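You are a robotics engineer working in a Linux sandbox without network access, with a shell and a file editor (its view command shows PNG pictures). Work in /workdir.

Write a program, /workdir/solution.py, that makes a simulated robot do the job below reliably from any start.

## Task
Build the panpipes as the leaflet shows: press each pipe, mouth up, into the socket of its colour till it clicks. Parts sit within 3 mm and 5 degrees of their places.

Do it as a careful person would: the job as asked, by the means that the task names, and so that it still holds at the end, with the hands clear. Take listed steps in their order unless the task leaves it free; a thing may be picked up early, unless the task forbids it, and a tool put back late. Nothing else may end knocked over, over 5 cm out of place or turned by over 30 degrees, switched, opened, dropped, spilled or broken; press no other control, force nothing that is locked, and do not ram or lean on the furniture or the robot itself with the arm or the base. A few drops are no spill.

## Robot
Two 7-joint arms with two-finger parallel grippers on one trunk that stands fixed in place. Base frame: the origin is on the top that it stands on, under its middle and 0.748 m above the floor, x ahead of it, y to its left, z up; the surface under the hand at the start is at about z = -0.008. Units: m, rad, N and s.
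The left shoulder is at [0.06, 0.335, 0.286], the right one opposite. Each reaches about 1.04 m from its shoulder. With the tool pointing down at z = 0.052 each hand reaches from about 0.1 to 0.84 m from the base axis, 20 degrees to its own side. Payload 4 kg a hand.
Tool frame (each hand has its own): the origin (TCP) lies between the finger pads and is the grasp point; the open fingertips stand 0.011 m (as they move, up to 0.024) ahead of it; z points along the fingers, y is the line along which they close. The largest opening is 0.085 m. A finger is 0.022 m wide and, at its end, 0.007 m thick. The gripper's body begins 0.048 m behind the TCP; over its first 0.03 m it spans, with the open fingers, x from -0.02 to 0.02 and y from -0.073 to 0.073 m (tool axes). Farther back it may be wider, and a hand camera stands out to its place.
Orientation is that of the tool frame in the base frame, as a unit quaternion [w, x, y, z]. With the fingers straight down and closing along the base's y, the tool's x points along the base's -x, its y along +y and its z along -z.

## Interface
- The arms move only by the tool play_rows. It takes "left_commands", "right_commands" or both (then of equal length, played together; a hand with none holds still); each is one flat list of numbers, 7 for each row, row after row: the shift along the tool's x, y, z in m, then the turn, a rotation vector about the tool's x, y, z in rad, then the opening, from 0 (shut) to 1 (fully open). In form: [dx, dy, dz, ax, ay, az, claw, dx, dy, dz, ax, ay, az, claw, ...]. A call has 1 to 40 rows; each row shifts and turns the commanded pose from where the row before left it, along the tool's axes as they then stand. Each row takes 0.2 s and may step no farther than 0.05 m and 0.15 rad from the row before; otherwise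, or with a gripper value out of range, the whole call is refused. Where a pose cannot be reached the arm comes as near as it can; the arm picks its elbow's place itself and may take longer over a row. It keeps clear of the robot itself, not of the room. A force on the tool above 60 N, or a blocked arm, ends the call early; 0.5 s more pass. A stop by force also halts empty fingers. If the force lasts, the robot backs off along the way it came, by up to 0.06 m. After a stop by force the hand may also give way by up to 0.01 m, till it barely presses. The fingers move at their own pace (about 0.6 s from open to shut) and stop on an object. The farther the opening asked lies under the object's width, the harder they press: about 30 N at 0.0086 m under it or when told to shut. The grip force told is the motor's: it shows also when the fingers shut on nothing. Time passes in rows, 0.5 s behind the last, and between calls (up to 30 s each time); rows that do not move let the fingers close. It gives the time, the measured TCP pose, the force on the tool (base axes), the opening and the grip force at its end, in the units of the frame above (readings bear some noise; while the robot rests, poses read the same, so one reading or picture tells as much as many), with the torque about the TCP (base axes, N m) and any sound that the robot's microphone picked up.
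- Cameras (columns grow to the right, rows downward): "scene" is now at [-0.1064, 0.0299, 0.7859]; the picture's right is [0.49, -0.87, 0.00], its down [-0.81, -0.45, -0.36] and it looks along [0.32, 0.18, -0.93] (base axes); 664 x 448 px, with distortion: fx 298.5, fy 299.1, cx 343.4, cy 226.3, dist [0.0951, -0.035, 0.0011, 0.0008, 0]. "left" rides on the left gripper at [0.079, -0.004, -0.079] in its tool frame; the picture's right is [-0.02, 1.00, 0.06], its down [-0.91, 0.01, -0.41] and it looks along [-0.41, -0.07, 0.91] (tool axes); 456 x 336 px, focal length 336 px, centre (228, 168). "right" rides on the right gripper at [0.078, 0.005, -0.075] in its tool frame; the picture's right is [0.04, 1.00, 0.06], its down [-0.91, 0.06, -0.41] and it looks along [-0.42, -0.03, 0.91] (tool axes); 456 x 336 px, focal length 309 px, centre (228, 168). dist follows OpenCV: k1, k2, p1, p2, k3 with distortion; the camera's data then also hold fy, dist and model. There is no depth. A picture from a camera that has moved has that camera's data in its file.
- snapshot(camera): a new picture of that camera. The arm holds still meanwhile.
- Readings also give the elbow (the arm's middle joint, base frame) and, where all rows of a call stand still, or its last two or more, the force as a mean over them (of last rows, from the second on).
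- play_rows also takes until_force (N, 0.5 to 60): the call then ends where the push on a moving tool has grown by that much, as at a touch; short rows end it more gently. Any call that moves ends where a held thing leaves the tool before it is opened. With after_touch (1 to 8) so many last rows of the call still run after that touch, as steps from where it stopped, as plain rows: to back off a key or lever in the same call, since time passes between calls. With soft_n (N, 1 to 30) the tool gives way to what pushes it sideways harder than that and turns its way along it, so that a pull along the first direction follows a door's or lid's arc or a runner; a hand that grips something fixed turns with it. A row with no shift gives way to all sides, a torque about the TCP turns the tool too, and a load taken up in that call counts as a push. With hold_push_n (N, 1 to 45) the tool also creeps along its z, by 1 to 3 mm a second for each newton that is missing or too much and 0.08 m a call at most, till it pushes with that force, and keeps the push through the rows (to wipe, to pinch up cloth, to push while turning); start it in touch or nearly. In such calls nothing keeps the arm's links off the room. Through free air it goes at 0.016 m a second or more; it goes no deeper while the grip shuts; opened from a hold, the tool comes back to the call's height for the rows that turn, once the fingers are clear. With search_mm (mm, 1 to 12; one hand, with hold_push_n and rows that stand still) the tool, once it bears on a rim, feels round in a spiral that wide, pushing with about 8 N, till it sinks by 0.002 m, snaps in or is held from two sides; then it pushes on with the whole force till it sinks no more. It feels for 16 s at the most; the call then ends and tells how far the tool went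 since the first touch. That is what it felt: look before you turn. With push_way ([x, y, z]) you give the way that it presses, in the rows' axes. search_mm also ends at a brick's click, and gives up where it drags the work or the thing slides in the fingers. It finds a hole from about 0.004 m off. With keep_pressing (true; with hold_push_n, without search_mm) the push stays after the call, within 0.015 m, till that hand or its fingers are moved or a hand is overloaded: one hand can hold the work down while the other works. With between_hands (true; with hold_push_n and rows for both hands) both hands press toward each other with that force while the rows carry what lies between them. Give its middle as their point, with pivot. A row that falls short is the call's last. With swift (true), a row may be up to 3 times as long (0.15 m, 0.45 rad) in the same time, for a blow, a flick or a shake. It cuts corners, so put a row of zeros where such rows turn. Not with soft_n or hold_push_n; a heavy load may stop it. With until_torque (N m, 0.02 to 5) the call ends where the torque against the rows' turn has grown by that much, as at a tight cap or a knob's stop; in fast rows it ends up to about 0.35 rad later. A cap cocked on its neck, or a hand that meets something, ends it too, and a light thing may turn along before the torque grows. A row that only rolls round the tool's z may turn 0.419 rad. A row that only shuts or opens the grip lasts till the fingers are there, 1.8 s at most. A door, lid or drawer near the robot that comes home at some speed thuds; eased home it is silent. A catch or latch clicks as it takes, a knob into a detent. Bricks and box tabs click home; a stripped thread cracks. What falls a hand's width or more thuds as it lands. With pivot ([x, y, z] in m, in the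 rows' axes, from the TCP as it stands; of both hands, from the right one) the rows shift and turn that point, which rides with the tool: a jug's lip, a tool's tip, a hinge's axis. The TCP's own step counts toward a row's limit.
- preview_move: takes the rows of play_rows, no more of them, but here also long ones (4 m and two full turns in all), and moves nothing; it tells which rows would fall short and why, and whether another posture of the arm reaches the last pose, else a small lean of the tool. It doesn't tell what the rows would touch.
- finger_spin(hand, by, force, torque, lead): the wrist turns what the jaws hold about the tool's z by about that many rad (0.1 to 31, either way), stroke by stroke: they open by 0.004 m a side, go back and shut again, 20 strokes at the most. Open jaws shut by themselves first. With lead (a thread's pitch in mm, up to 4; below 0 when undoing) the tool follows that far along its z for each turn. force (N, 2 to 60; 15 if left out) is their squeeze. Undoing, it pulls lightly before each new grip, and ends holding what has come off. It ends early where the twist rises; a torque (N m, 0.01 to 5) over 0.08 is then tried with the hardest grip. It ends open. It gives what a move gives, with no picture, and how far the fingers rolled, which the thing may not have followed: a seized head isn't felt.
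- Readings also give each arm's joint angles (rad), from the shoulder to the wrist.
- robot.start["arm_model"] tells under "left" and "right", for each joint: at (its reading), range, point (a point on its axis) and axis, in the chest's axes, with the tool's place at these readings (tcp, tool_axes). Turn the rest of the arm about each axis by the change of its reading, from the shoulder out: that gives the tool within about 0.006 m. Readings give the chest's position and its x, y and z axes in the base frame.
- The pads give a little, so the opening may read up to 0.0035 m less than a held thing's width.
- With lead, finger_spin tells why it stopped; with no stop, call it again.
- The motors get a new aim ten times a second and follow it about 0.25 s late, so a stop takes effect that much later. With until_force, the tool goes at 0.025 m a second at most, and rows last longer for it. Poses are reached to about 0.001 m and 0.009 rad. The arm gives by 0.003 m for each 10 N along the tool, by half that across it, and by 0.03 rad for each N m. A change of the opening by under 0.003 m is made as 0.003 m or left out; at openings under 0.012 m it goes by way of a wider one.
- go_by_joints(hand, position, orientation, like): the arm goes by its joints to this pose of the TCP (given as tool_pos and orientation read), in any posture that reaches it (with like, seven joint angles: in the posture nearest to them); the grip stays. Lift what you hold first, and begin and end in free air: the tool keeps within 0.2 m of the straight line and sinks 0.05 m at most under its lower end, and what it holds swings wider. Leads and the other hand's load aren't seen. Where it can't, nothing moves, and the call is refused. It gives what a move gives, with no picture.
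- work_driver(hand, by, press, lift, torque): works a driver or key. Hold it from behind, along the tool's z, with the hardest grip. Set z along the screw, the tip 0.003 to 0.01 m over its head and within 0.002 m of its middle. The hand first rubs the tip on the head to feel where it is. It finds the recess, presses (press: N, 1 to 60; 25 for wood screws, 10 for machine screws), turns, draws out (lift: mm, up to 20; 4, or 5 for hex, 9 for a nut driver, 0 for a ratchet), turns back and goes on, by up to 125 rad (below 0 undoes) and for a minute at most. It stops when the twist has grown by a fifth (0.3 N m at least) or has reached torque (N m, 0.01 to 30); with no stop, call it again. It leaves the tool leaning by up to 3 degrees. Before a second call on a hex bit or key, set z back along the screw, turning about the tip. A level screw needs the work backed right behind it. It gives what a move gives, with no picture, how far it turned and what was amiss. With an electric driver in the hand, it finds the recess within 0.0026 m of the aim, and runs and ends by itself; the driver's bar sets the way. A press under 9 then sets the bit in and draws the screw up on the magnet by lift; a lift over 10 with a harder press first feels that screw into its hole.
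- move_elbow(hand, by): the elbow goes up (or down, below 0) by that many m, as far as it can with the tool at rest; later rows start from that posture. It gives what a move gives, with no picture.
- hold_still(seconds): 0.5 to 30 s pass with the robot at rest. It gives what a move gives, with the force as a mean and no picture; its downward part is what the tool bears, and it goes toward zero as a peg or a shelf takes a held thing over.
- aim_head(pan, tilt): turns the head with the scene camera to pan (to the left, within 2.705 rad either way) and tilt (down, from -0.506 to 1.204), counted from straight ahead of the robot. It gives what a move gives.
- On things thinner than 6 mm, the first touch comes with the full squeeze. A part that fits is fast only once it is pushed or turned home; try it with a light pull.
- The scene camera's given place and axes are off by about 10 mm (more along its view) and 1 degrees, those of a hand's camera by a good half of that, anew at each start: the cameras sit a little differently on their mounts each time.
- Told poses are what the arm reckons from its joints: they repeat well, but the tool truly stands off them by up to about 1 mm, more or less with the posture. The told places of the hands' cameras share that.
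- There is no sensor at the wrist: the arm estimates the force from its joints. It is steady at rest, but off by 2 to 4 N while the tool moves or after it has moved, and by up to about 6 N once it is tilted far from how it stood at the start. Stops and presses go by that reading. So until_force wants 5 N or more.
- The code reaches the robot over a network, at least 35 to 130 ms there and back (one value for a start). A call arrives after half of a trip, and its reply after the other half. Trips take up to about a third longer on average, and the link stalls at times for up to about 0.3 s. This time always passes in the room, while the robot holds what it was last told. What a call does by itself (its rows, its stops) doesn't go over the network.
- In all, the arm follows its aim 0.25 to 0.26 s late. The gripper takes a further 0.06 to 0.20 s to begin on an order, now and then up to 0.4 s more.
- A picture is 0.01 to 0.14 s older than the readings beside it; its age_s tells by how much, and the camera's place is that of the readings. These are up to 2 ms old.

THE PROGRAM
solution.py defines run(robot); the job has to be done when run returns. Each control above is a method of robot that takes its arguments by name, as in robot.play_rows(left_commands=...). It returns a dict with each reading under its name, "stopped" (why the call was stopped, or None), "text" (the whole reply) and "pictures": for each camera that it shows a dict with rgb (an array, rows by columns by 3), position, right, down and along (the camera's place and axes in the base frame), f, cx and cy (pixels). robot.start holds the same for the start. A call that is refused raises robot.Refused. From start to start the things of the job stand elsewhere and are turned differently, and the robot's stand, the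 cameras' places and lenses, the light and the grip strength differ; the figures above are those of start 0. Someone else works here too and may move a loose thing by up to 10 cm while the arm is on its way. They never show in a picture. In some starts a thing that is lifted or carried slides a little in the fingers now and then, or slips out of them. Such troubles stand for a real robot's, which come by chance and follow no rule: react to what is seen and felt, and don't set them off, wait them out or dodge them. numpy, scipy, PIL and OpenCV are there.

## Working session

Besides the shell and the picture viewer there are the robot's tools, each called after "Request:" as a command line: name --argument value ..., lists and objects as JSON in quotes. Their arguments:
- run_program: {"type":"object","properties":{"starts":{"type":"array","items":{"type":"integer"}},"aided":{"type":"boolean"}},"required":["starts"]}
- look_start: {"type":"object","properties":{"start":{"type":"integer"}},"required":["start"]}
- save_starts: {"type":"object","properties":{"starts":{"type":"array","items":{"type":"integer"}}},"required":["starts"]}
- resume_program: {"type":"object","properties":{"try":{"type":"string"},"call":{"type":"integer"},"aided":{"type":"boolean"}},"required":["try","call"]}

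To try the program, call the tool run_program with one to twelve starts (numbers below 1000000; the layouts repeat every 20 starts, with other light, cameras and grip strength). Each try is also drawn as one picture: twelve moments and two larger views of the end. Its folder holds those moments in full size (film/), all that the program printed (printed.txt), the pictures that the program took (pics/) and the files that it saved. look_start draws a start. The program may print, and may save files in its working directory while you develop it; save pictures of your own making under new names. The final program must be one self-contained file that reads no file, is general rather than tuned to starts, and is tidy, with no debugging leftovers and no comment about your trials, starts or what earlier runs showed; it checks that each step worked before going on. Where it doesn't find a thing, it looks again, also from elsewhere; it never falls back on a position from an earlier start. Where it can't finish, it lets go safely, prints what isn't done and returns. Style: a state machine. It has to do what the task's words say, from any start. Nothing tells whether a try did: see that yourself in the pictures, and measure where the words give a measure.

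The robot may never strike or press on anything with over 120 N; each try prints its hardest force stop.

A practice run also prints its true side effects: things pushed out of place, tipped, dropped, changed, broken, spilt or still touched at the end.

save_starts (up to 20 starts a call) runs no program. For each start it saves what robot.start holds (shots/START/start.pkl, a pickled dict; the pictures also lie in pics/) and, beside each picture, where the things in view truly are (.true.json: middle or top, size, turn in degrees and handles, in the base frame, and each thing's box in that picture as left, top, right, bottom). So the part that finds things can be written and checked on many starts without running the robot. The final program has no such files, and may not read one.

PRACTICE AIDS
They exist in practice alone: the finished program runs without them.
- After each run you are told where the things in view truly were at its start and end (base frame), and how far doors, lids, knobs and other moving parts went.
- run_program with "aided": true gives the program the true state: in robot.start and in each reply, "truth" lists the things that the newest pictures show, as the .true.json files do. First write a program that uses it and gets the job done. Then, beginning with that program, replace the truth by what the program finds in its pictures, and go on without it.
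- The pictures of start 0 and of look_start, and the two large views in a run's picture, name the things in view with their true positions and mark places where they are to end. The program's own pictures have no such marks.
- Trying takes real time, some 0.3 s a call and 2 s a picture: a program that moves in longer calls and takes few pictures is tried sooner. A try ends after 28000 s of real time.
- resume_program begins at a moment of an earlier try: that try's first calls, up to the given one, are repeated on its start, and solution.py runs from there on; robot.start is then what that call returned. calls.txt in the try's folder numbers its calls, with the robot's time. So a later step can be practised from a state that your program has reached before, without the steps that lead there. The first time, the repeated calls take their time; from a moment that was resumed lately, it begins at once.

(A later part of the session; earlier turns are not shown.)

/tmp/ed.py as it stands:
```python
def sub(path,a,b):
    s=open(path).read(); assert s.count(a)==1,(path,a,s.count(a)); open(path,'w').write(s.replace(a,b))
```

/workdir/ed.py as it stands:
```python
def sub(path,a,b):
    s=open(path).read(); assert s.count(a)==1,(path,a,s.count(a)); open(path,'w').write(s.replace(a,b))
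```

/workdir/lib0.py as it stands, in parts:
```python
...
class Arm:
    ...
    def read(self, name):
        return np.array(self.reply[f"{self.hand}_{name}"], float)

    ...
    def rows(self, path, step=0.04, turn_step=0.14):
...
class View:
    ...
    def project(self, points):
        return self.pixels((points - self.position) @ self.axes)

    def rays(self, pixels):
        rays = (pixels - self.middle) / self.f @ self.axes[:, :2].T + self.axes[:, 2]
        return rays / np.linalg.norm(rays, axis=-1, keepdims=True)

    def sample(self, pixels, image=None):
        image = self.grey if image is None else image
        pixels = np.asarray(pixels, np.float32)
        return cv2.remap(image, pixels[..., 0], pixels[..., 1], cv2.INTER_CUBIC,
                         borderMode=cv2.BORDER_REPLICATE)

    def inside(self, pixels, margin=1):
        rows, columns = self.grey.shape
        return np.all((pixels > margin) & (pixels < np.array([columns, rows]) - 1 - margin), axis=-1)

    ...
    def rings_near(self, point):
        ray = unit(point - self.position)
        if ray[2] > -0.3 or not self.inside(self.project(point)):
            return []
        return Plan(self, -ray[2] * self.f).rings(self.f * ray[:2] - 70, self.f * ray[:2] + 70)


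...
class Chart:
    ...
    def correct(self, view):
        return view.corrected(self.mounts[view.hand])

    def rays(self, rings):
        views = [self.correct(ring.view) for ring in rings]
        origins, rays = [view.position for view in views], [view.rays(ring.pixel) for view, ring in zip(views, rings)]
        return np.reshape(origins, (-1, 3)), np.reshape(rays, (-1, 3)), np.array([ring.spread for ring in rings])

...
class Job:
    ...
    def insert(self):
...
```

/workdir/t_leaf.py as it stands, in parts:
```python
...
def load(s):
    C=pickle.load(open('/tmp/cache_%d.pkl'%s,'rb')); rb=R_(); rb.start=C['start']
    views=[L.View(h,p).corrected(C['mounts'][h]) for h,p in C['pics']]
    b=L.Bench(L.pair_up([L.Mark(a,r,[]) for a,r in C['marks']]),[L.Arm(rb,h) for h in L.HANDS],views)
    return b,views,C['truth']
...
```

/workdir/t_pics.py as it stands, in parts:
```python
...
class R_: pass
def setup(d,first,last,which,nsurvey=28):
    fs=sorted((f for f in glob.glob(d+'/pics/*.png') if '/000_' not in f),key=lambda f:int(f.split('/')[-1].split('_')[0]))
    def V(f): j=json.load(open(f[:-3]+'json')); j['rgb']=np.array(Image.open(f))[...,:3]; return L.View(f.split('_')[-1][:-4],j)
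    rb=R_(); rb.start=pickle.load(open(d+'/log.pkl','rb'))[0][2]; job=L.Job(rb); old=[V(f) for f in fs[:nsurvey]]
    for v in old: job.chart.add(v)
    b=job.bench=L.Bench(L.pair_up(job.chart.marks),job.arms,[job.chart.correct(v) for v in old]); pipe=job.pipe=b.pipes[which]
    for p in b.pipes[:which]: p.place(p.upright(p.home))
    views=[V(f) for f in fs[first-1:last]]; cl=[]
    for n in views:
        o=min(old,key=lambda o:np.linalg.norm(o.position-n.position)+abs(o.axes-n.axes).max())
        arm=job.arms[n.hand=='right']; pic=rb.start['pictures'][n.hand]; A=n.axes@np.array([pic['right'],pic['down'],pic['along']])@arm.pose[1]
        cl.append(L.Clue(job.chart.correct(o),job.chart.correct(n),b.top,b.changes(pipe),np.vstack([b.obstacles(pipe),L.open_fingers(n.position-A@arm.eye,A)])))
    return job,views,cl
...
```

Request:
run_program --starts '[140,141,142,143,144,145,146,147]' --aided false

```text
start 140: the program ran to its end; ended at 482 s after 307 calls; force stops 0; side effects: none; picture: runs/017_start140/film.png
truly, at the start (base frame, m): red banded pipe middle [0.248, 0.277, 0.096], turned -79.0 degrees; orange banded pipe middle [0.226, -0.156, 0.087], turned -79.0 degrees; yellow banded pipe middle [0.088, 0.245, 0.078], turned -79.0 degrees; green banded pipe middle [0.194, 0.266, 0.074], turned -79.0 degrees; teal banded pipe middle [0.141, 0.255, 0.067], turned -79.0 degrees; blue banded pipe middle [0.279, -0.145, 0.061], turned -79.0 degrees; purple banded pipe middle [0.172, -0.167, 0.056], turned -79.0 degrees; leaflet middle [0.446, -0.002, 0.118], turned -72.0 degrees; handbell middle [0.243, 0.456, 0.059], turned 38.0 degrees; panpipe shoe middle [0.142, 0.041, 0.067], turned -79.0 degrees
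truly, at the end (base frame, m): red banded pipe middle [0.128, 0.107, 0.111], turned -38.0 degrees; orange banded pipe middle [0.133, 0.082, 0.12], turned -27.0 degrees; yellow banded pipe middle [0.138, 0.059, 0.129], turned 73.0 degrees; green banded pipe middle [0.143, 0.036, 0.132], turned 43.0 degrees; teal banded pipe middle [0.147, 0.014, 0.139], turned 52.0 degrees; blue banded pipe middle [0.151, -0.007, 0.146], turned -131.0 degrees; purple banded pipe middle [0.155, -0.027, 0.151], turned -97.0 degrees; spray bottle middle [0.426, -0.405, 0.127], turned -160.0 degrees; handbell middle [0.243, 0.456, 0.059], turned 38.0 degrees
All pipes have clicked home.

start 141: the program ran to its end; ended at 1163 s after 755 calls; force stops 0; side effects: none; picture: runs/017_start141/film.png
truly, at the start (base frame, m): red banded pipe middle [0.329, 0.25, 0.091], turned -81.0 degrees; orange banded pipe middle [0.3, -0.181, 0.082], turned -81.0 degrees; yellow banded pipe middle [0.348, -0.173, 0.075], turned -81.0 degrees; green banded pipe middle [0.281, 0.242, 0.072], turned -81.0 degrees; teal banded pipe middle [0.252, -0.188, 0.065], turned -81.0 degrees; blue banded pipe middle [0.233, 0.234, 0.06], turned -81.0 degrees; purple banded pipe middle [0.185, 0.226, 0.055], turned -81.0 degrees; leaflet middle [0.498, -0.041, 0.136], turned -80.0 degrees; panpipe shoe middle [0.223, 0.02, 0.065], turned -81.0 degrees; storage tub middle [0.389, 0.547, 0.098], turned 167.0 degrees
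truly, at the end (base frame, m): red banded pipe middle [0.214, 0.079, 0.104], turned -41.0 degrees; orange banded pipe middle [0.217, 0.057, 0.112], turned -31.0 degrees; yellow banded pipe middle [0.221, 0.035, 0.12], turned -141.0 degrees; green banded pipe middle [0.224, 0.015, 0.123], turned -151.0 degrees; teal banded pipe middle [0.227, -0.005, 0.13], turned -21.0 degrees; blue banded pipe middle [0.231, -0.024, 0.135], turned 39.0 degrees; purple banded pipe middle [0.185, 0.226, 0.055], turned -81.0 degrees; storage tub middle [0.389, 0.547, 0.098], turned 167.0 degrees
approach (purple): the pipe is not seen in its place
search (purple): the pipe is nowhere to be seen
search (purple): the pipe is nowhere to be seen
search (purple): the pipe is nowhere to be seen
approach (blue): the pipe is not seen in its place
Not pressed home: purple

start 142: the program ran to its end; ended at 456 s after 296 calls; force stops 0; side effects: none; picture: runs/017_start142/film.png
truly, at the start (base frame, m): red banded pipe middle [0.388, 0.181, 0.092], turned -99.0 degrees; orange banded pipe middle [0.222, -0.219, 0.083], turned -99.0 degrees; yellow banded pipe middle [0.273, -0.227, 0.075], turned -99.0 degrees; green banded pipe middle [0.337, 0.188, 0.071], turned -99.0 degrees; teal banded pipe middle [0.286, 0.196, 0.065], turned -99.0 degrees; blue banded pipe middle [0.236, 0.204, 0.059], turned -99.0 degrees; purple banded pipe middle [0.172, -0.211, 0.054], turned -99.0 degrees; leaflet middle [0.523, -0.134, 0.132], turned -90.0 degrees; trumpet mute middle [0.401, 0.353, 0.069], turned -47.0 degrees; panpipe shoe middle [0.212, -0.005, 0.065], turned -99.0 degrees
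truly, at the end (base frame, m): red banded pipe middle [0.221, 0.058, 0.106], turned -65.0 degrees; orange banded pipe middle [0.218, 0.035, 0.115], turned -48.0 degrees; yellow banded pipe middle [0.214, 0.012, 0.123], turned -156.0 degrees; green banded pipe middle [0.211, -0.009, 0.126], turned -157.0 degrees; teal banded pipe middle [0.208, -0.03, 0.133], turned -157.0 degrees; blue banded pipe middle [0.204, -0.051, 0.139], turned 23.0 degrees; purple banded pipe middle [0.201, -0.07, 0.144], turned -128.0 degrees; trumpet mute middle [0.401, 0.353, 0.069], turned -47.0 degrees; leaflet middle [0.523, -0.134, 0.132], turned -90.0 degrees
All pipes have clicked home.

start 143: the program ran to its end; ended at 946 s after 616 calls; force stops 0; side effects: none; picture: runs/017_start143/film.png
truly, at the start (base frame, m): red banded pipe middle [0.264, -0.258, 0.098], turned -103.0 degrees; orange banded pipe middle [0.21, -0.245, 0.088], turned -103.0 degrees; yellow banded pipe middle [0.356, 0.152, 0.08], turned -103.0 degrees; green banded pipe middle [0.41, 0.14, 0.076], turned -103.0 degrees; teal banded pipe middle [0.248, 0.177, 0.069], turned -103.0 degrees; blue banded pipe middle [0.302, 0.165, 0.062], turned -103.0 degrees; purple banded pipe middle [0.156, -0.233, 0.057], turned -103.0 degrees; leaflet middle [0.486, -0.192, 0.132], turned -88.0 degrees; panpipe shoe middle [0.215, -0.031, 0.068], turned -103.0 degrees
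truly, at the end (base frame, m): red banded pipe middle [0.23, 0.036, 0.113], turned -125.0 degrees; orange banded pipe middle [0.225, 0.011, 0.122], turned -145.0 degrees; yellow banded pipe middle [0.219, -0.013, 0.131], turned -156.0 degrees; green banded pipe middle [0.214, -0.036, 0.135], turned -57.0 degrees; teal banded pipe middle [0.208, -0.058, 0.142], turned -157.0 degrees; blue banded pipe middle [0.203, -0.079, 0.148], turned -156.0 degrees; purple banded pipe middle [0.199, -0.1, 0.154], turned -126.0 degrees; leaflet middle [0.487, -0.192, 0.132], turned -88.0 degrees
carry (orange): the pipe slipped out of the fingers
All pipes have clicked home.

start 144: the program ran to its end; ended at 487 s after 302 calls; force stops 0; side effects: none; picture: runs/017_start144/film.png
truly, at the start (base frame, m): red banded pipe middle [0.333, 0.238, 0.095], turned -78.0 degrees; orange banded pipe middle [0.368, -0.184, 0.086], turned -78.0 degrees; yellow banded pipe middle [0.316, -0.195, 0.077], turned -78.0 degrees; green banded pipe middle [0.281, 0.227, 0.074], turned -78.0 degrees; teal banded pipe middle [0.178, 0.205, 0.067], turned -78.0 degrees; blue banded pipe middle [0.229, 0.216, 0.061], turned -78.0 degrees; purple banded pipe middle [0.264, -0.205, 0.055], turned -78.0 degrees; leaflet middle [0.526, 0.197, 0.122], turned -86.0 degrees; chalk box middle [0.472, -0.357, 0.052], turned -179.0 degrees; panpipe shoe middle [0.231, 0.002, 0.067], turned -78.0 degrees
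truly, at the end (base frame, m): red banded pipe middle [0.217, 0.066, 0.109], turned -37.0 degrees; orange banded pipe middle [0.222, 0.042, 0.118], turned -107.0 degrees; yellow banded pipe middle [0.227, 0.019, 0.126], turned -26.0 degrees; green banded pipe middle [0.232, -0.003, 0.13], turned -136.0 degrees; teal banded pipe middle [0.236, -0.024, 0.137], turned 54.0 degrees; blue banded pipe middle [0.241, -0.045, 0.143], turned 44.0 degrees; purple banded pipe middle [0.245, -0.064, 0.148], turned 163.0 degrees; chalk box middle [0.472, -0.357, 0.052], turned -179.0 degrees
All pipes have clicked home.

start 145: the program ran to its end; ended at 482 s after 318 calls; force stops 0; side effects: none; picture: runs/017_start145/film.png
truly, at the start (base frame, m): red banded pipe middle [0.314, 0.236, 0.1], turned -80.0 degrees; orange banded pipe middle [0.283, -0.196, 0.09], turned -80.0 degrees; yellow banded pipe middle [0.335, -0.187, 0.082], turned -80.0 degrees; green banded pipe middle [0.157, 0.208, 0.079], turned -80.0 degrees; teal banded pipe middle [0.262, 0.227, 0.072], turned -80.0 degrees; blue banded pipe middle [0.209, 0.217, 0.066], turned -80.0 degrees; purple banded pipe middle [0.231, -0.205, 0.06], turned -80.0 degrees; leaflet middle [0.529, 0.013, 0.124], turned -86.0 degrees; panpipe shoe middle [0.204, 0.003, 0.072], turned -80.0 degrees
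truly, at the end (base frame, m): red banded pipe middle [0.193, 0.067, 0.114], turned -40.0 degrees; orange banded pipe middle [0.197, 0.043, 0.123], turned -30.0 degrees; yellow banded pipe middle [0.201, 0.02, 0.131], turned -130.0 degrees; green banded pipe middle [0.205, -0.002, 0.135], turned 49.0 degrees; teal banded pipe middle [0.209, -0.023, 0.142], turned -160.0 degrees; blue banded pipe middle [0.212, -0.044, 0.148], turned 40.0 degrees; purple banded pipe middle [0.216, -0.064, 0.153], turned -100.0 degrees; trumpet mute middle [0.339, 0.547, 0.074], turned -98.0 degrees
All pipes have clicked home.

start 146: the program ran to its end; ended at 621 s after 426 calls; force stops 0; side effects: none; picture: runs/017_start146/film.png
truly, at the start (base frame, m): red banded pipe middle [0.399, 0.2, 0.097], turned -98.0 degrees; orange banded pipe middle [0.349, 0.207, 0.088], turned -98.0 degrees; yellow banded pipe middle [0.289, -0.209, 0.08], turned -98.0 degrees; green banded pipe middle [0.238, -0.201, 0.077], turned -98.0 degrees; teal banded pipe middle [0.188, -0.194, 0.07], turned -98.0 degrees; blue banded pipe middle [0.298, 0.214, 0.064], turned -98.0 degrees; purple banded pipe middle [0.248, 0.222, 0.059], turned -98.0 degrees; leaflet middle [0.451, -0.134, 0.123], turned -89.0 degrees; chalk box middle [0.283, 0.377, 0.057], turned -113.0 degrees; panpipe shoe middle [0.225, 0.013, 0.07], turned -98.0 degrees
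truly, at the end (base frame, m): red banded pipe middle [0.235, 0.075, 0.111], turned -50.0 degrees; orange banded pipe middle [0.231, 0.052, 0.12], turned -157.0 degrees; yellow banded pipe middle [0.228, 0.03, 0.128], turned -127.0 degrees; green banded pipe middle [0.225, 0.008, 0.131], turned -37.0 degrees; teal banded pipe middle [0.222, -0.013, 0.138], turned 143.0 degrees; blue banded pipe middle [0.219, -0.033, 0.144], turned -156.0 degrees; purple banded pipe middle [0.216, -0.052, 0.149], turned -156.0 degrees; chalk box middle [0.283, 0.377, 0.057], turned -113.0 degrees; leaflet middle [0.451, -0.134, 0.123], turned -89.0 degrees; trumpet mute middle [0.428, -0.502, 0.075], turned 42.0 degrees
carry (red): the pipe slipped out of the fingers
All pipes have clicked home.

start 147: the program ran to its end; ended at 494 s after 319 calls; force stops 0; side effects: none; picture: runs/017_start147/film.png
truly, at the start (base frame, m): red banded pipe middle [0.376, 0.279, 0.1], turned -88.0 degrees; orange banded pipe middle [0.288, -0.145, 0.091], turned -88.0 degrees; yellow banded pipe middle [0.341, -0.143, 0.083], turned -88.0 degrees; green banded pipe middle [0.27, 0.275, 0.079], turned -88.0 degrees; teal banded pipe middle [0.216, 0.273, 0.072], turned -88.0 degrees; blue banded pipe middle [0.323, 0.277, 0.066], turned -88.0 degrees; purple banded pipe middle [0.234, -0.147, 0.061], turned -88.0 degrees; leaflet middle [0.536, -0.023, 0.141], turned -72.0 degrees; panpipe shoe middle [0.236, 0.063, 0.072], turned -88.0 degrees
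truly, at the end (base frame, m): red banded pipe middle [0.234, 0.129, 0.115], turned -46.0 degrees; orange banded pipe middle [0.235, 0.104, 0.124], turned -35.0 degrees; yellow banded pipe middle [0.236, 0.081, 0.132], turned -145.0 degrees; green banded pipe middle [0.237, 0.058, 0.136], turned -145.0 degrees; teal banded pipe middle [0.238, 0.036, 0.143], turned 35.0 degrees; blue banded pipe middle [0.238, 0.015, 0.149], turned -145.0 degrees; purple banded pipe middle [0.239, -0.006, 0.154], turned -125.0 degrees
All pipes have clicked home.
```

```bash
cd /workdir && export OMP_NUM_THREADS=1 && ls runs/017_start141 && ls runs/017_start141/pics | grep png | tr '\n' ' ' | cut -c1-900; echo; head -c 1500 runs/017_start141/calls.txt; ls shots
```

```text
calls.txt
film
film.png
pics
printed.txt
solution.py
000_left.png 000_right.png 000_scene.png 009_left.png 014_left.png 019_left.png 023_left.png 028_left.png 033_left.png 037_left.png 042_left.png 048_left.png 053_left.png 059_left.png 065_left.png 071_left.png 076_left.png 083_right.png 087_right.png 092_right.png 096_right.png 101_right.png 107_right.png 111_right.png 117_right.png 123_right.png 127_right.png 133_right.png 139_right.png 145_right.png 149_right.png 155_right.png 164_left.png 168_left.png 172_left.png 177_left.png 181_left.png 185_left.png 190_left.png 194_left.png 200_left.png 205_left.png 211_left.png 216_left.png 223_right.png 229_right.png 233_right.png 240_left.png 246_left.png 252_right.png 257_right.png 261_right.png 265_right.png 269_right.png 274_right.png 278_right.png 284_right.png 289_right.png 293_right.png 299_right.png 307_left.png 311_left.png 316_left.png 320_left.png 324_left.png 328_left.png 332_left.pn

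1 1.2 s play_rows
2 6.3 s go_by_joints
3 12.2 s go_by_joints
4 12.2 s preview_move
5 12.3 s preview_move
6 14.6 s play_rows
7 14.7 s snapshot
8 15.3 s preview_move
9 15.4 s preview_move
10 17.2 s play_rows
11 17.3 s snapshot
12 21.9 s go_by_joints
13 22.0 s preview_move
14 23.2 s play_rows
15 23.3 s snapshot
16 24.0 s preview_move
17 24.1 s preview_move
18 25.9 s play_rows
19 26.0 s snapshot
20 26.8 s preview_move
21 26.9 s preview_move
22 28.9 s play_rows
23 29.0 s snapshot
24 34.8 s go_by_joints
25 34.9 s preview_move
26 36.1 s play_rows
27 36.2 s snapshot
28 36.8 s preview_move
29 36.9 s preview_move
30 38.7 s play_rows
31 38.8 s snapshot
32 45.1 s go_by_joints
33 45.2 s preview_move
34 46.8 s play_rows
35 46.9 s snapshot
36 49.1 s play_rows
37 55.8 s go_by_joints
38 55.9 s preview_move
39 57.5 s play_rows
40 57.7 s snapshot
41 58.5 s preview_move
42 58.6 s preview_move
43 62.0 s play_rows
44 62.1 s snapshot
45 64.2 s play_rows
46 68.9 s go_by_joints
47 69.0 s preview_move
48 70.6 s play_rows
49 70.7 s snapshot
50 73.0 s play_rows
51 78.8 s go_by_joints
52 78.9 s preview_move
53 80.6 s play_rows
54 80.7 s snapshot
55 82.8 s play_rows
56 86.1 s go_by_joints
57 86.2 s preview_move
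58 87.8 s play_rows
59 87.9 s snapshot
60 88.7 s preview_move
61 88.8 s preview_move
62 91.6 s play_rows
63 91.7 s snapshot
64 94.1 s play_rows
65 105.0 s go_by_joints
66 105.0 s preview_move
67 105.2 s preview_move
68 107.4 s play_rows
69 107.5 s snapshot
70 108.2 s preview_move
71 108.3 s preview0
1
10
11
12
13
2
20
21
22
23
24
25
26
27
28
29
3
30
31
32
33
4
40
5
52
53
6
60
7
72
73
8
9
```

Request:
save_starts --starts '[140,141,142,143,144,145,146,147]'

```text
shots/140: start.pkl, pics/000_scene.true.json, pics/000_right.true.json, pics/000_left.true.json
shots/141: start.pkl, pics/000_scene.true.json, pics/000_right.true.json, pics/000_left.true.json
shots/142: start.pkl, pics/000_scene.true.json, pics/000_right.true.json, pics/000_left.true.json
shots/143: start.pkl, pics/000_scene.true.json, pics/000_right.true.json, pics/000_left.true.json
shots/144: start.pkl, pics/000_scene.true.json, pics/000_right.true.json, pics/000_left.true.json
shots/145: start.pkl, pics/000_scene.true.json, pics/000_right.true.json, pics/000_left.true.json
shots/146: start.pkl, pics/000_scene.true.json, pics/000_right.true.json, pics/000_left.true.json
shots/147: start.pkl, pics/000_scene.true.json, pics/000_right.true.json, pics/000_left.true.json
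```

```bash
cd /workdir && export OMP_NUM_THREADS=1 && python - <<'E'
from ed import sub
s=open('t_pics.py').read()
if 'shots/' not in s:
    sub('t_pics.py',"rb.start=pickle.load(open(d+'/log.pkl','rb'))[0][2];","rb.start=start_of(d);")
    sub('t_pics.py',"def setup(","""def start_of(d):
    import os
    return pickle.load(open(d+'/log.pkl','rb'))[0][2] if os.path.exists(d+'/log.pkl') else pickle.load(open('shots/%s/start.pkl'%d.split('start')[-1],'rb'))
def files(d): return sorted((f for f in glob.glob(d+'/pics/*.png') if '/000_' not in f),key=lambda f:int(f.split('/')[-1].split('_')[0]))
def View(f): j=json.load(open(f[:-3]+'json')); j['rgb']=np.array(Image.open(f))[...,:3]; return L.View(f.split('_')[-1][:-4],j)
def setup(""")
E
cat > /tmp/a.py <<'E'
import sys; sys.path.insert(0,'/workdir')
from t_pics import *
d='runs/017_start141'
job,views,cl=setup(d,29,29,0); print(job.chart.doubt)
for p in job.bench.pipes: print(p.colour,p.slot,'%.4f'%p.mouth.radius,len(p.mouth.rings),'socket',p.socket.at,'%.4f'%p.socket.radius,len(p.socket.rings),'%.3f'%p.length)
used=[m for p in job.bench.pipes for m in (p.mouth,p.socket)]
for m in job.chart.marks:
    if m not in used: print('extra',m.at,'%.4f'%m.radius,len(m.rings),[round(r.support,2) for r in m.rings])
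fs=files(d); ims=[]
for f in [fs[i] for i in (1,2,3,7,22,28)]:
    v=job.chart.correct(View(f)); im=v.rgb.astype(np.uint8).copy()
    for m in job.chart.marks: cv2.circle(im,tuple(int(x) for x in v.project(m.at)),2,(255,0,255) if m is job.pipe.mouth else (0,255,0) if m in used else (255,0,0),-1)
    ims.append(im)
cv2.imwrite('/tmp/m.png',np.vstack([np.hstack(ims[:3]),np.hstack(ims[3:])])[...,::-1])
E
python /tmp/a.py
```

```text
{'left': np.float64(0.0035350837461024334), 'right': np.float64(0.003448946172907733)}
purple [0.184 0.226 0.099] 0.0038 2 socket [ 0.233 -0.042  0.115] 0.0080 19 0.091
blue [0.233 0.234 0.109] 0.0041 5 socket [ 0.23  -0.024  0.105] 0.0084 18 0.101
teal [ 0.252 -0.189  0.12 ] 0.0056 7 socket [ 0.227 -0.005  0.094] 0.0084 19 0.112
green [0.281 0.242 0.132] 0.0052 6 socket [0.224 0.015 0.081] 0.0088 19 0.125
yellow [ 0.348 -0.173  0.14 ] 0.0064 7 socket [0.221 0.035 0.074] 0.0091 20 0.132
orange [ 0.3   -0.181  0.155] 0.0068 6 socket [0.217 0.056 0.059] 0.0094 16 0.147
red [0.329 0.25  0.171] 0.0065 6 socket [0.213 0.079 0.043] 0.0100 14 0.164
```

View /tmp/m.png

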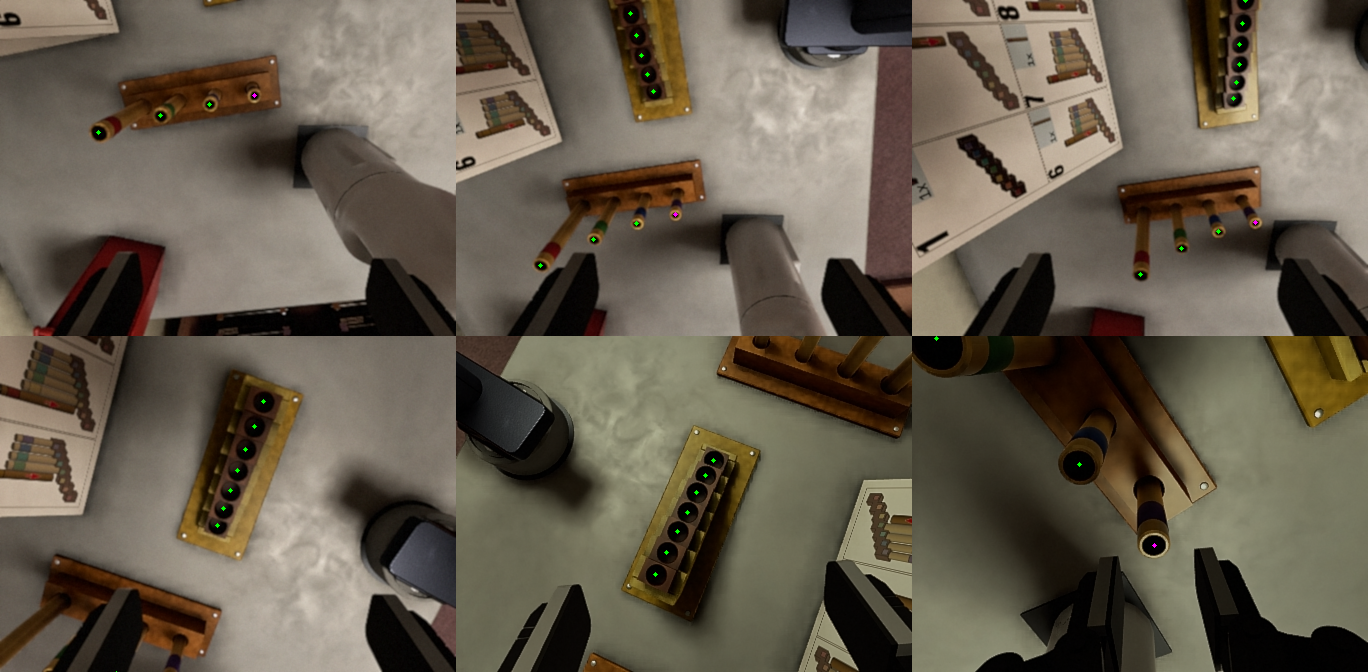

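```bash
cd /workdir && export OMP_NUM_THREADS=1 && cat > /tmp/a.py <<'E'
import sys; sys.path.insert(0,'/workdir')
from t_pics import *
d='runs/017_start141'
job,views,cl=setup(d,29,29,0)
fs=files(d); rows=[]
for p in [job.bench.pipes[i] for i in (0,1,2)]:
    ims=[]
    for f in fs[:29]:
        v0=View(f); v=job.chart.correct(v0); q=v.project(p.slot)
        if not v.inside(q,8): continue
        rs=[r for r in v0.rings_near(p.slot) if np.linalg.norm(r.pixel-q)<4]; ra=[r for r in job.chart.rings if np.allclose(r.view.position,v0.position) and np.linalg.norm(r.pixel-q)<4]
        h=v.position[2]-p.slot[2]
        print(p.colour,f[-13:],'h %.3f'%h,'near',['%.1fmm %.1fpx s%.2f'%(r.spread*h*1e3,r.spread*v.f,r.support) for r in rs],'all',['%.1fmm %.1fpx s%.2f'%(r.spread*h*1e3,r.spread*v.f,r.support) for r in ra])
        ims.append(cv2.resize(cv2.getRectSubPix(v.rgb.astype(np.uint8),(36,36),tuple(map(float,q.round()+.5))),None,fx=4,fy=4,interpolation=cv2.INTER_NEAREST))
    rows.append(np.hstack((ims+[ims[0]*0]*10)[:10]))
cv2.imwrite('/tmp/m.png',np.vstack(rows)[...,::-1])
E
python /tmp/a.py
```

```text
purple /009_left.png h 0.334 near [] all []
purple /014_left.png h 0.334 near ['3.9mm 3.5px s1.00'] all ['3.9mm 3.5px s1.00']
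purple /019_left.png h 0.334 near [] all []
purple /023_left.png h 0.335 near [] all []
purple /028_left.png h 0.335 near [] all []
purple /033_left.png h 0.357 near [] all []
purple /037_left.png h 0.356 near [] all []
purple /059_left.png h 0.231 near [] all []
purple /065_left.png h 0.241 near [] all ['3.7mm 4.6px s0.83']
purple 155_right.png h 0.125 near ['5.2mm 13.7px s1.00'] all []
blue /009_left.png h 0.325 near ['4.1mm 3.8px s1.00'] all ['4.1mm 3.7px s1.00']
blue /014_left.png h 0.324 near ['4.4mm 4.1px s1.00'] all ['4.4mm 4.1px s1.00']
blue /019_left.png h 0.325 near [] all []
blue /023_left.png h 0.325 near [] all ['3.8mm 3.5px s1.00']
blue /028_left.png h 0.325 near [] all []
blue /033_left.png h 0.347 near ['4.1mm 3.5px s1.00'] all ['4.1mm 3.5px s1.00']
blue /037_left.png h 0.347 near ['4.1mm 3.5px s1.00'] all ['4.1mm 3.5px s1.00']
blue /059_left.png h 0.221 near [] all []
blue 155_right.png h 0.115 near ['5.8mm 16.5px s1.00'] all []
teal /053_left.png h 0.219 near [] all ['4.9mm 6.7px s0.83']
teal 083_right.png h 0.301 near ['5.7mm 6.3px s1.00'] all ['5.7mm 6.3px s1.00']
teal 087_right.png h 0.300 near ['5.7mm 6.3px s1.00'] all ['5.7mm 6.3px s1.00']
teal 092_right.png h 0.301 near ['5.6mm 6.1px s1.00'] all ['5.6mm 6.2px s1.00']
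teal 096_right.png h 0.301 near ['5.5mm 6.0px s1.00'] all ['5.5mm 6.0px s1.00']
teal 101_right.png h 0.300 near ['5.5mm 6.0px s1.00'] all []
teal 107_right.png h 0.330 near ['5.5mm 5.5px s1.00'] all ['5.5mm 5.5px s1.00']
teal 111_right.png h 0.330 near ['5.6mm 5.6px s1.00'] all ['5.6mm 5.6px s1.00']
```

View /tmp/m.png

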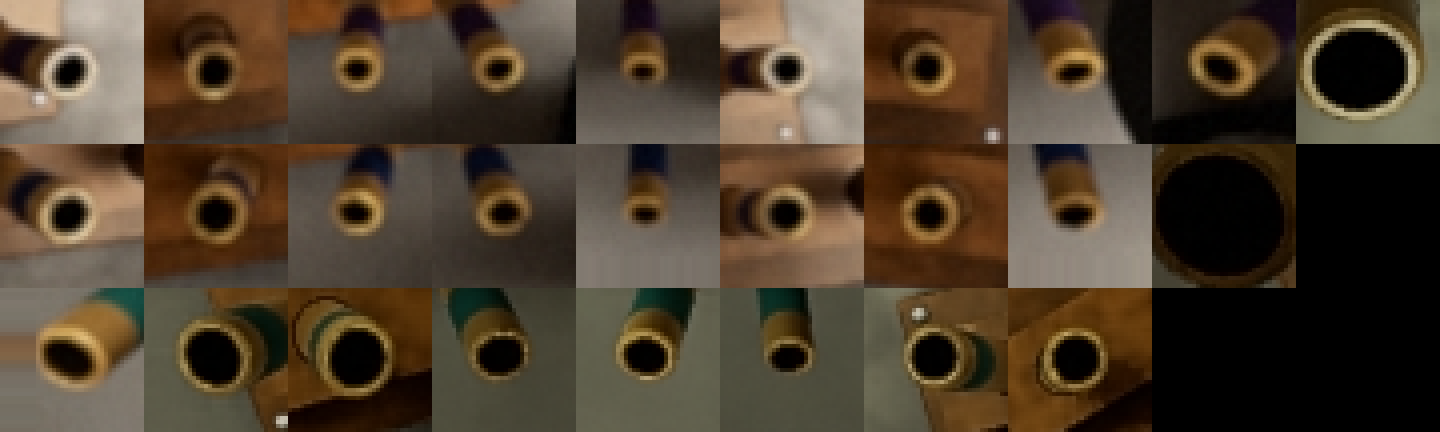

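```bash
cd /workdir && export OMP_NUM_THREADS=1 && cp lib0.py /tmp/libold.py && for d in runs/0*; do n=$(ls $d/pics/*.png 2>/dev/null | wc -l); echo -n "${d#runs/}:$n "; done; echo; python - <<'E'
import json
for t in json.load(open('/workdir/shots/141/pics/000_scene.true.json'))[:8] if isinstance(json.load(open('/workdir/shots/141/pics/000_scene.true.json')),list) else [json.load(open('/workdir/shots/141/pics/000_scene.true.json'))]: print(str(t)[:600])
E
df -h /workdir | tail -1
```

```text
002_start1:3 004_start1:18 006_start1:18 007_start0:23 007_start1:25 007_start12:23 007_start3:25 007_start33:3 008_start1:13 009_start1:1 010_start0:47 010_start1:55 010_start2:27 011_start10:30 011_start11:34 011_start12:31 011_start13:62 011_start2:30 011_start3:83 011_start4:41 011_start5:40 011_start6:29 011_start7:66 011_start8:78 011_start9:30 012_start10:32 012_start13:40 012_start5:32 012_start7:53 012_start8:32 012_start9:32 013_start13:206 013_start5:206 013_start8:206 013_start9:206 014_start12:68 014_start4:262 014_start6:189 014_start7:47 015_start1:238 015_start13:383 015_start3:150 015_start6:576 016_start0:262 016_start10:266 016_start11:257 016_start2:219 016_start26:406 016_start8:237 017_start140:40 017_start141:140 017_start142:40 017_start143:95 017_start144:40 017_start145:40 017_start146:60 017_start147:40 
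{'time_s': 0.0, 'things': [{'name': 'red banded pipe', 'centre': [0.329, 0.25, 0.091], 'size': [0.019, 0.019, 0.163], 'yaw': -81.0, 'tilt': 0, 'foot_top_z': [0.009, 0.172], 'box': [316, 208, 324, 240]}, {'name': 'orange banded pipe', 'centre': [0.3, -0.181, 0.082], 'size': [0.018, 0.018, 0.146], 'yaw': -81.0, 'tilt': 0, 'foot_top_z': [0.009, 0.156], 'box': [454, 272, 479, 298]}, {'name': 'yellow banded pipe', 'centre': [0.348, -0.173, 0.075], 'size': [0.018, 0.018, 0.131], 'yaw': -81.0, 'tilt': 0, 'foot_top_z': [0.009, 0.141], 'box': [454, 259, 476, 282]}, {'name': 'green banded pipe', 'centre
/dev/vda        252G  5.5G   76G   7% /
```

Request:
save_starts --starts '[200,201,202,203,204,205,206,207,208,209,210,211,212,213,220,221,222,223,224,225]'

```text
shots/200: start.pkl, pics/000_scene.true.json, pics/000_right.true.json, pics/000_left.true.json
shots/201: start.pkl, pics/000_scene.true.json, pics/000_right.true.json, pics/000_left.true.json
shots/202: start.pkl, pics/000_scene.true.json, pics/000_right.true.json, pics/000_left.true.json
shots/203: start.pkl, pics/000_scene.true.json, pics/000_right.true.json, pics/000_left.true.json
shots/204: start.pkl, pics/000_scene.true.json, pics/000_right.true.json, pics/000_left.true.json
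shots/205: start.pkl, pics/000_scene.true.json, pics/000_right.true.json, pics/000_left.true.json
shots/206: start.pkl, pics/000_scene.true.json, pics/000_right.true.json, pics/000_left.true.json
shots/207: start.pkl, pics/000_scene.true.json, pics/000_right.true.json, pics/000_left.true.json
shots/208: start.pkl, pics/000_scene.true.json, pics/000_right.true.json, pics/000_left.true.json
shots/209: start.pkl, pics/000_scene.true.json, pics/000_right.true.json, pics/000_left.true.json
shots/210: start.pkl, pics/000_scene.true.json, pics/000_right.true.json, pics/000_left.true.json
shots/211: start.pkl, pics/000_scene.true.json, pics/000_right.true.json, pics/000_left.true.json
shots/212: start.pkl, pics/000_scene.true.json, pics/000_right.true.json, pics/000_left.true.json
shots/213: start.pkl, pics/000_scene.true.json, pics/000_right.true.json, pics/000_left.true.json
shots/220: start.pkl, pics/000_scene.true.json, pics/000_right.true.json, pics/000_left.true.json
shots/221: start.pkl, pics/000_scene.true.json, pics/000_right.true.json, pics/000_left.true.json
shots/222: start.pkl, pics/000_scene.true.json, pics/000_right.true.json, pics/000_left.true.json
shots/223: start.pkl, pics/000_scene.true.json, pics/000_right.true.json, pics/000_left.true.json
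shots/224: start.pkl, pics/000_scene.true.json, pics/000_right.true.json, pics/000_left.true.json
shots/225: start.pkl, pics/000_scene.true.json, pics/000_right.true.json, pics/000_left.true.json
```

Request:
save_starts --starts '[226,227,228,229,230,231,232,233,240,241,242,243,244,245,246,247,248,249,250,251]'

```text
shots/226: start.pkl, pics/000_scene.true.json, pics/000_right.true.json, pics/000_left.true.json
shots/227: start.pkl, pics/000_scene.true.json, pics/000_right.true.json, pics/000_left.true.json
shots/228: start.pkl, pics/000_scene.true.json, pics/000_right.true.json, pics/000_left.true.json
shots/229: start.pkl, pics/000_scene.true.json, pics/000_right.true.json, pics/000_left.true.json
shots/230: start.pkl, pics/000_scene.true.json, pics/000_right.true.json, pics/000_left.true.json
shots/231: start.pkl, pics/000_scene.true.json, pics/000_right.true.json, pics/000_left.true.json
shots/232: start.pkl, pics/000_scene.true.json, pics/000_right.true.json, pics/000_left.true.json
shots/233: start.pkl, pics/000_scene.true.json, pics/000_right.true.json, pics/000_left.true.json
shots/240: start.pkl, pics/000_scene.true.json, pics/000_right.true.json, pics/000_left.true.json
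shots/241: start.pkl, pics/000_scene.true.json, pics/000_right.true.json, pics/000_left.true.json
shots/242: start.pkl, pics/000_scene.true.json, pics/000_right.true.json, pics/000_left.true.json
shots/243: start.pkl, pics/000_scene.true.json, pics/000_right.true.json, pics/000_left.true.json
shots/244: start.pkl, pics/000_scene.true.json, pics/000_right.true.json, pics/000_left.true.json
shots/245: start.pkl, pics/000_scene.true.json, pics/000_right.true.json, pics/000_left.true.json
shots/246: start.pkl, pics/000_scene.true.json, pics/000_right.true.json, pics/000_left.true.json
shots/247: start.pkl, pics/000_scene.true.json, pics/000_right.true.json, pics/000_left.true.json
shots/248: start.pkl, pics/000_scene.true.json, pics/000_right.true.json, pics/000_left.true.json
shots/249: start.pkl, pics/000_scene.true.json, pics/000_right.true.json, pics/000_left.true.json
shots/250: start.pkl, pics/000_scene.true.json, pics/000_right.true.json, pics/000_left.true.json
shots/251: start.pkl, pics/000_scene.true.json, pics/000_right.true.json, pics/000_left.true.json
```

Request:
save_starts --starts '[252,253,260,261,262,263,264,265,266,267,268,269,270,271,272,273,281,282,288,289]'

```text
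shots/252: start.pkl, pics/000_scene.true.json, pics/000_right.true.json, pics/000_left.true.json
shots/253: start.pkl, pics/000_scene.true.json, pics/000_right.true.json, pics/000_left.true.json
shots/260: start.pkl, pics/000_scene.true.json, pics/000_right.true.json, pics/000_left.true.json
shots/261: start.pkl, pics/000_scene.true.json, pics/000_right.true.json, pics/000_left.true.json
shots/262: start.pkl, pics/000_scene.true.json, pics/000_right.true.json, pics/000_left.true.json
shots/263: start.pkl, pics/000_scene.true.json, pics/000_right.true.json, pics/000_left.true.json
shots/264: start.pkl, pics/000_scene.true.json, pics/000_right.true.json, pics/000_left.true.json
shots/265: start.pkl, pics/000_scene.true.json, pics/000_right.true.json, pics/000_left.true.json
shots/266: start.pkl, pics/000_scene.true.json, pics/000_right.true.json, pics/000_left.true.json
shots/267: start.pkl, pics/000_scene.true.json, pics/000_right.true.json, pics/000_left.true.json
shots/268: start.pkl, pics/000_scene.true.json, pics/000_right.true.json, pics/000_left.true.json
shots/269: start.pkl, pics/000_scene.true.json, pics/000_right.true.json, pics/000_left.true.json
shots/270: start.pkl, pics/000_scene.true.json, pics/000_right.true.json, pics/000_left.true.json
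shots/271: start.pkl, pics/000_scene.true.json, pics/000_right.true.json, pics/000_left.true.json
shots/272: start.pkl, pics/000_scene.true.json, pics/000_right.true.json, pics/000_left.true.json
shots/273: start.pkl, pics/000_scene.true.json, pics/000_right.true.json, pics/000_left.true.json
shots/281: start.pkl, pics/000_scene.true.json, pics/000_right.true.json, pics/000_left.true.json
shots/282: start.pkl, pics/000_scene.true.json, pics/000_right.true.json, pics/000_left.true.json
shots/288: start.pkl, pics/000_scene.true.json, pics/000_right.true.json, pics/000_left.true.json
shots/289: start.pkl, pics/000_scene.true.json, pics/000_right.true.json, pics/000_left.true.json
```

```bash
cd /workdir && export OMP_NUM_THREADS=1 && cat > t_cams.py <<'E'
import glob,pickle,numpy as np,cv2
rows=[]
for d in glob.glob('shots/*'):
    s=pickle.load(open(d+'/start.pkl','rb'))
    for h in ('left','right'):
        p=s['pictures'][h]; rgb=np.asarray(p['rgb'],np.float32); g=(rgb.mean(2)/255)**2.2
        G=lambda im:np.hypot(cv2.Sobel(im,-1,1,0),cv2.Sobel(im,-1,0,1))
        a,b=G(g),G(cv2.GaussianBlur(g,(0,0),1.5)); m=(b>np.percentile(b,97))&(a>=cv2.dilate(a,np.ones((3,3)))*0.95)
        gg=rgb.mean(2); noise=np.median(abs(gg-cv2.blur(gg,(3,3)))[gg>40])
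        rows.append((np.median((a/np.maximum(b,1e-9))[m]),int(d[6:]),h[0],p['f'],np.median(gg),(rgb.max(2)>250).mean(),noise,np.log(np.median(rgb[...,0])/np.median(rgb[...,2]))))
fmt=lambda r:'%d%s(sh%.2f f%.0f m%.0f sat%.2f n%.1f c%.2f)'%(r[1],r[2],r[0],*r[3:])
for name,key in (('blur',lambda r:r[0]),('f',lambda r:r[3]),('-f',lambda r:-r[3]),('dark',lambda r:r[4]),('bright',lambda r:-r[4]),('noise',lambda r:-r[6]),('cast',lambda r:r[7])):
    print(name,*[fmt(r) for r in sorted(rows,key=key)[:14 if name=='blur' else 4]])
print([fmt(r) for r in rows if r[1]==141]); print(np.percentile([r[0] for r in rows],[5,25,50,75,95]))
E
python t_cams.py
cat > /tmp/b.py <<'E'
import sys; sys.path.insert(0,'/workdir')
from t_pics import *
from scipy import ndimage
ang=np.linspace(0,2*np.pi,48,endpoint=False); sp=np.stack([np.cos(ang),np.sin(ang),0*ang],1)
for d in sys.argv[1:]:
    job,views,cl=setup(d,29,29,0)
    for kind in ('mouth','socket'):
      for p in job.bench.pipes[::3]:
        m=getattr(p,kind); out={}
        for r in m.rings:
            v=job.chart.correct(r.view); h=v.position[2]-m.at[2]; px=h/v.f; ray=v.rays(r.pixel); c=v.position+ray*h/-ray[2]
            st=np.arange(-2.5,3.6,.25); prof=np.maximum(v.sample(v.project(c+sp[:,None]*(r.spread*h+st*px)[None,:,None])),0)
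            o=[r.spread*h]
            for g in (1,1.5,2.2):
                sl=ndimage.gaussian_filter1d(np.median(prof,0)**g,2.5,order=1,mode='nearest'); cr=np.maximum(sl-.7*sl.max(),0); o.append(r.spread*h+px*cr@st/cr.sum())
            out.setdefault(v.hand,[]).append(o)
        print(d[-3:],kind,p.colour,*['%s %s ±%s'%(h,(np.median(o,0)*1e3).round(1),(np.std(o,0)*1e3).round(1)) for h,o in out.items()])
E
python /tmp/b.py runs/017_start141 runs/015_start1
```

```text
blur 2l(sh1.72 f322 m77 sat0.00 n0.7 c0.13) 282r(sh1.74 f313 m105 sat0.00 n0.6 c0.16) 52l(sh1.75 f321 m93 sat0.00 n1.0 c0.17) 281l(sh1.76 f311 m79 sat0.00 n0.4 c0.23) 28r(sh1.76 f313 m86 sat0.00 n1.1 c0.31) 241l(sh1.77 f346 m63 sat0.00 n0.5 c0.24) 208r(sh1.78 f346 m112 sat0.00 n0.6 c0.19) 60l(sh1.80 f321 m75 sat0.00 n0.6 c0.26) 1r(sh1.80 f304 m78 sat0.00 n0.4 c0.23) 248l(sh1.80 f292 m77 sat0.00 n0.8 c0.17) 22l(sh1.81 f324 m105 sat0.00 n0.4 c0.17) 213r(sh1.83 f336 m62 sat0.00 n0.8 c0.17) 230l(sh1.83 f289 m113 sat0.00 n0.5 c0.20) 23r(sh1.83 f351 m103 sat0.00 n0.6 c0.13)
f 249l(sh2.51 f285 m116 sat0.00 n1.0 c0.26) 7r(sh2.19 f285 m81 sat0.00 n0.7 c0.19) 267l(sh1.95 f286 m110 sat0.00 n0.4 c0.36) 143r(sh2.48 f286 m147 sat0.01 n1.7 c0.23)
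-f 8r(sh2.75 f360 m81 sat0.00 n0.9 c0.29) 205r(sh2.20 f360 m44 sat0.00 n0.6 c0.09) 143l(sh2.04 f360 m117 sat0.00 n0.7 c0.19) 282l(sh2.26 f359 m112 sat0.00 n0.4 c0.11)
dark 261l(sh2.54 f342 m44 sat0.00 n1.3 c0.14) 205r(sh2.20 f360 m44 sat0.00 n0.6 c0.09) 211l(sh2.57 f357 m48 sat0.00 n0.6 c0.31) 13r(sh2.75 f310 m55 sat0.00 n1.0 c0.32)
bright 143r(sh2.48 f286 m147 sat0.01 n1.7 c0.23) 243r(sh1.90 f338 m141 sat0.00 n1.4 c0.26) 73r(sh2.24 f354 m139 sat0.20 n0.6 c0.26) 40r(sh2.18 f324 m137 sat0.00 n0.6 c0.37)
noise 143r(sh2.48 f286 m147 sat0.01 n1.7 c0.23) 222r(sh2.67 f302 m100 sat0.00 n1.6 c0.29) 242r(sh2.56 f297 m102 sat0.00 n1.5 c0.32) 288r(sh2.37 f325 m96 sat0.00 n1.5 c0.09)
cast 272l(sh2.65 f341 m82 sat0.00 n0.9 c-0.42) 200l(sh2.21 f307 m89 sat0.00 n1.1 c-0.05) 30r(sh2.51 f356 m83 sat0.00 n0.8 c-0.01) 202l(sh2.18 f330 m90 sat0.00 n1.0 c-0.01)
['141l(sh1.85 f299 m102 sat0.00 n0.7 c0.22)', '141r(sh2.48 f330 m77 sat0.00 n0.5 c0.26)']
[1.81563703 2.11195254 2.33778548 2.55713153 2.75928724]
141 mouth purple left [3.8 4.3 4.7 5. ] ±[0.1 0.1 0.  0. ]
141 mouth green left [5.2 5.7 6.  6.2] ±[0.2 0.1 0.1 0.1]
141 mouth red left [6.5 6.9 7.2 7.5] ±[0.2 0.2 0.2 0.2]
141 socket purple left [7.6 7.8 8.  8.2] ±[0.2 0.1 0.1 0.1] right [8.1 8.1 8.2 8.3] ±[0.1 0.1 0.  0. ]
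141 socket green left [8.6 8.8 9.  9.3] ±[0.1 0.1 0.1 0. ] right [9.2 9.3 9.4 9.5] ±[0.1 0.  0.  0.1]
141 socket red left [ 9.8  9.9 10.2 10.5] ±[0.2 0.2 0.2 0.3] right [10.3 10.4 10.5 10.7] ±[0.1 0.1 0.  0. ]
rt1 mouth purple left [4.9 5.  5.1 5.2] ±[0.2 0.2 0.2 0.2]
rt1 mouth green left [6.2 6.5 6.6 6.7] ±[0.1 0.1 0.2 0.2]
rt1 mouth red left [7.4 7.5 7.7 7.7] ±[0.  0.1 0.1 0.2]
rt1 socket purple left [8.1 8.2 8.3 8.4] ±[0. 0. 0. 0.] right [7.6 7.8 8.  8.3] ±[0.2 0.2 0.1 0.1]
rt1 socket green left [9.3 9.4 9.4 9.5] ±[0.1 0.1 0.1 0.1] right [8.6 8.9 9.2 9.5] ±[0.1 0.1 0.1 0.1]
rt1 socket red left [10.4 10.5 10.6 10.7] ±[0.1 0.  0.  0. ] right [ 9.7  9.9 10.3 10.5] ±[0.3 0.3 0.2 0.2]
```

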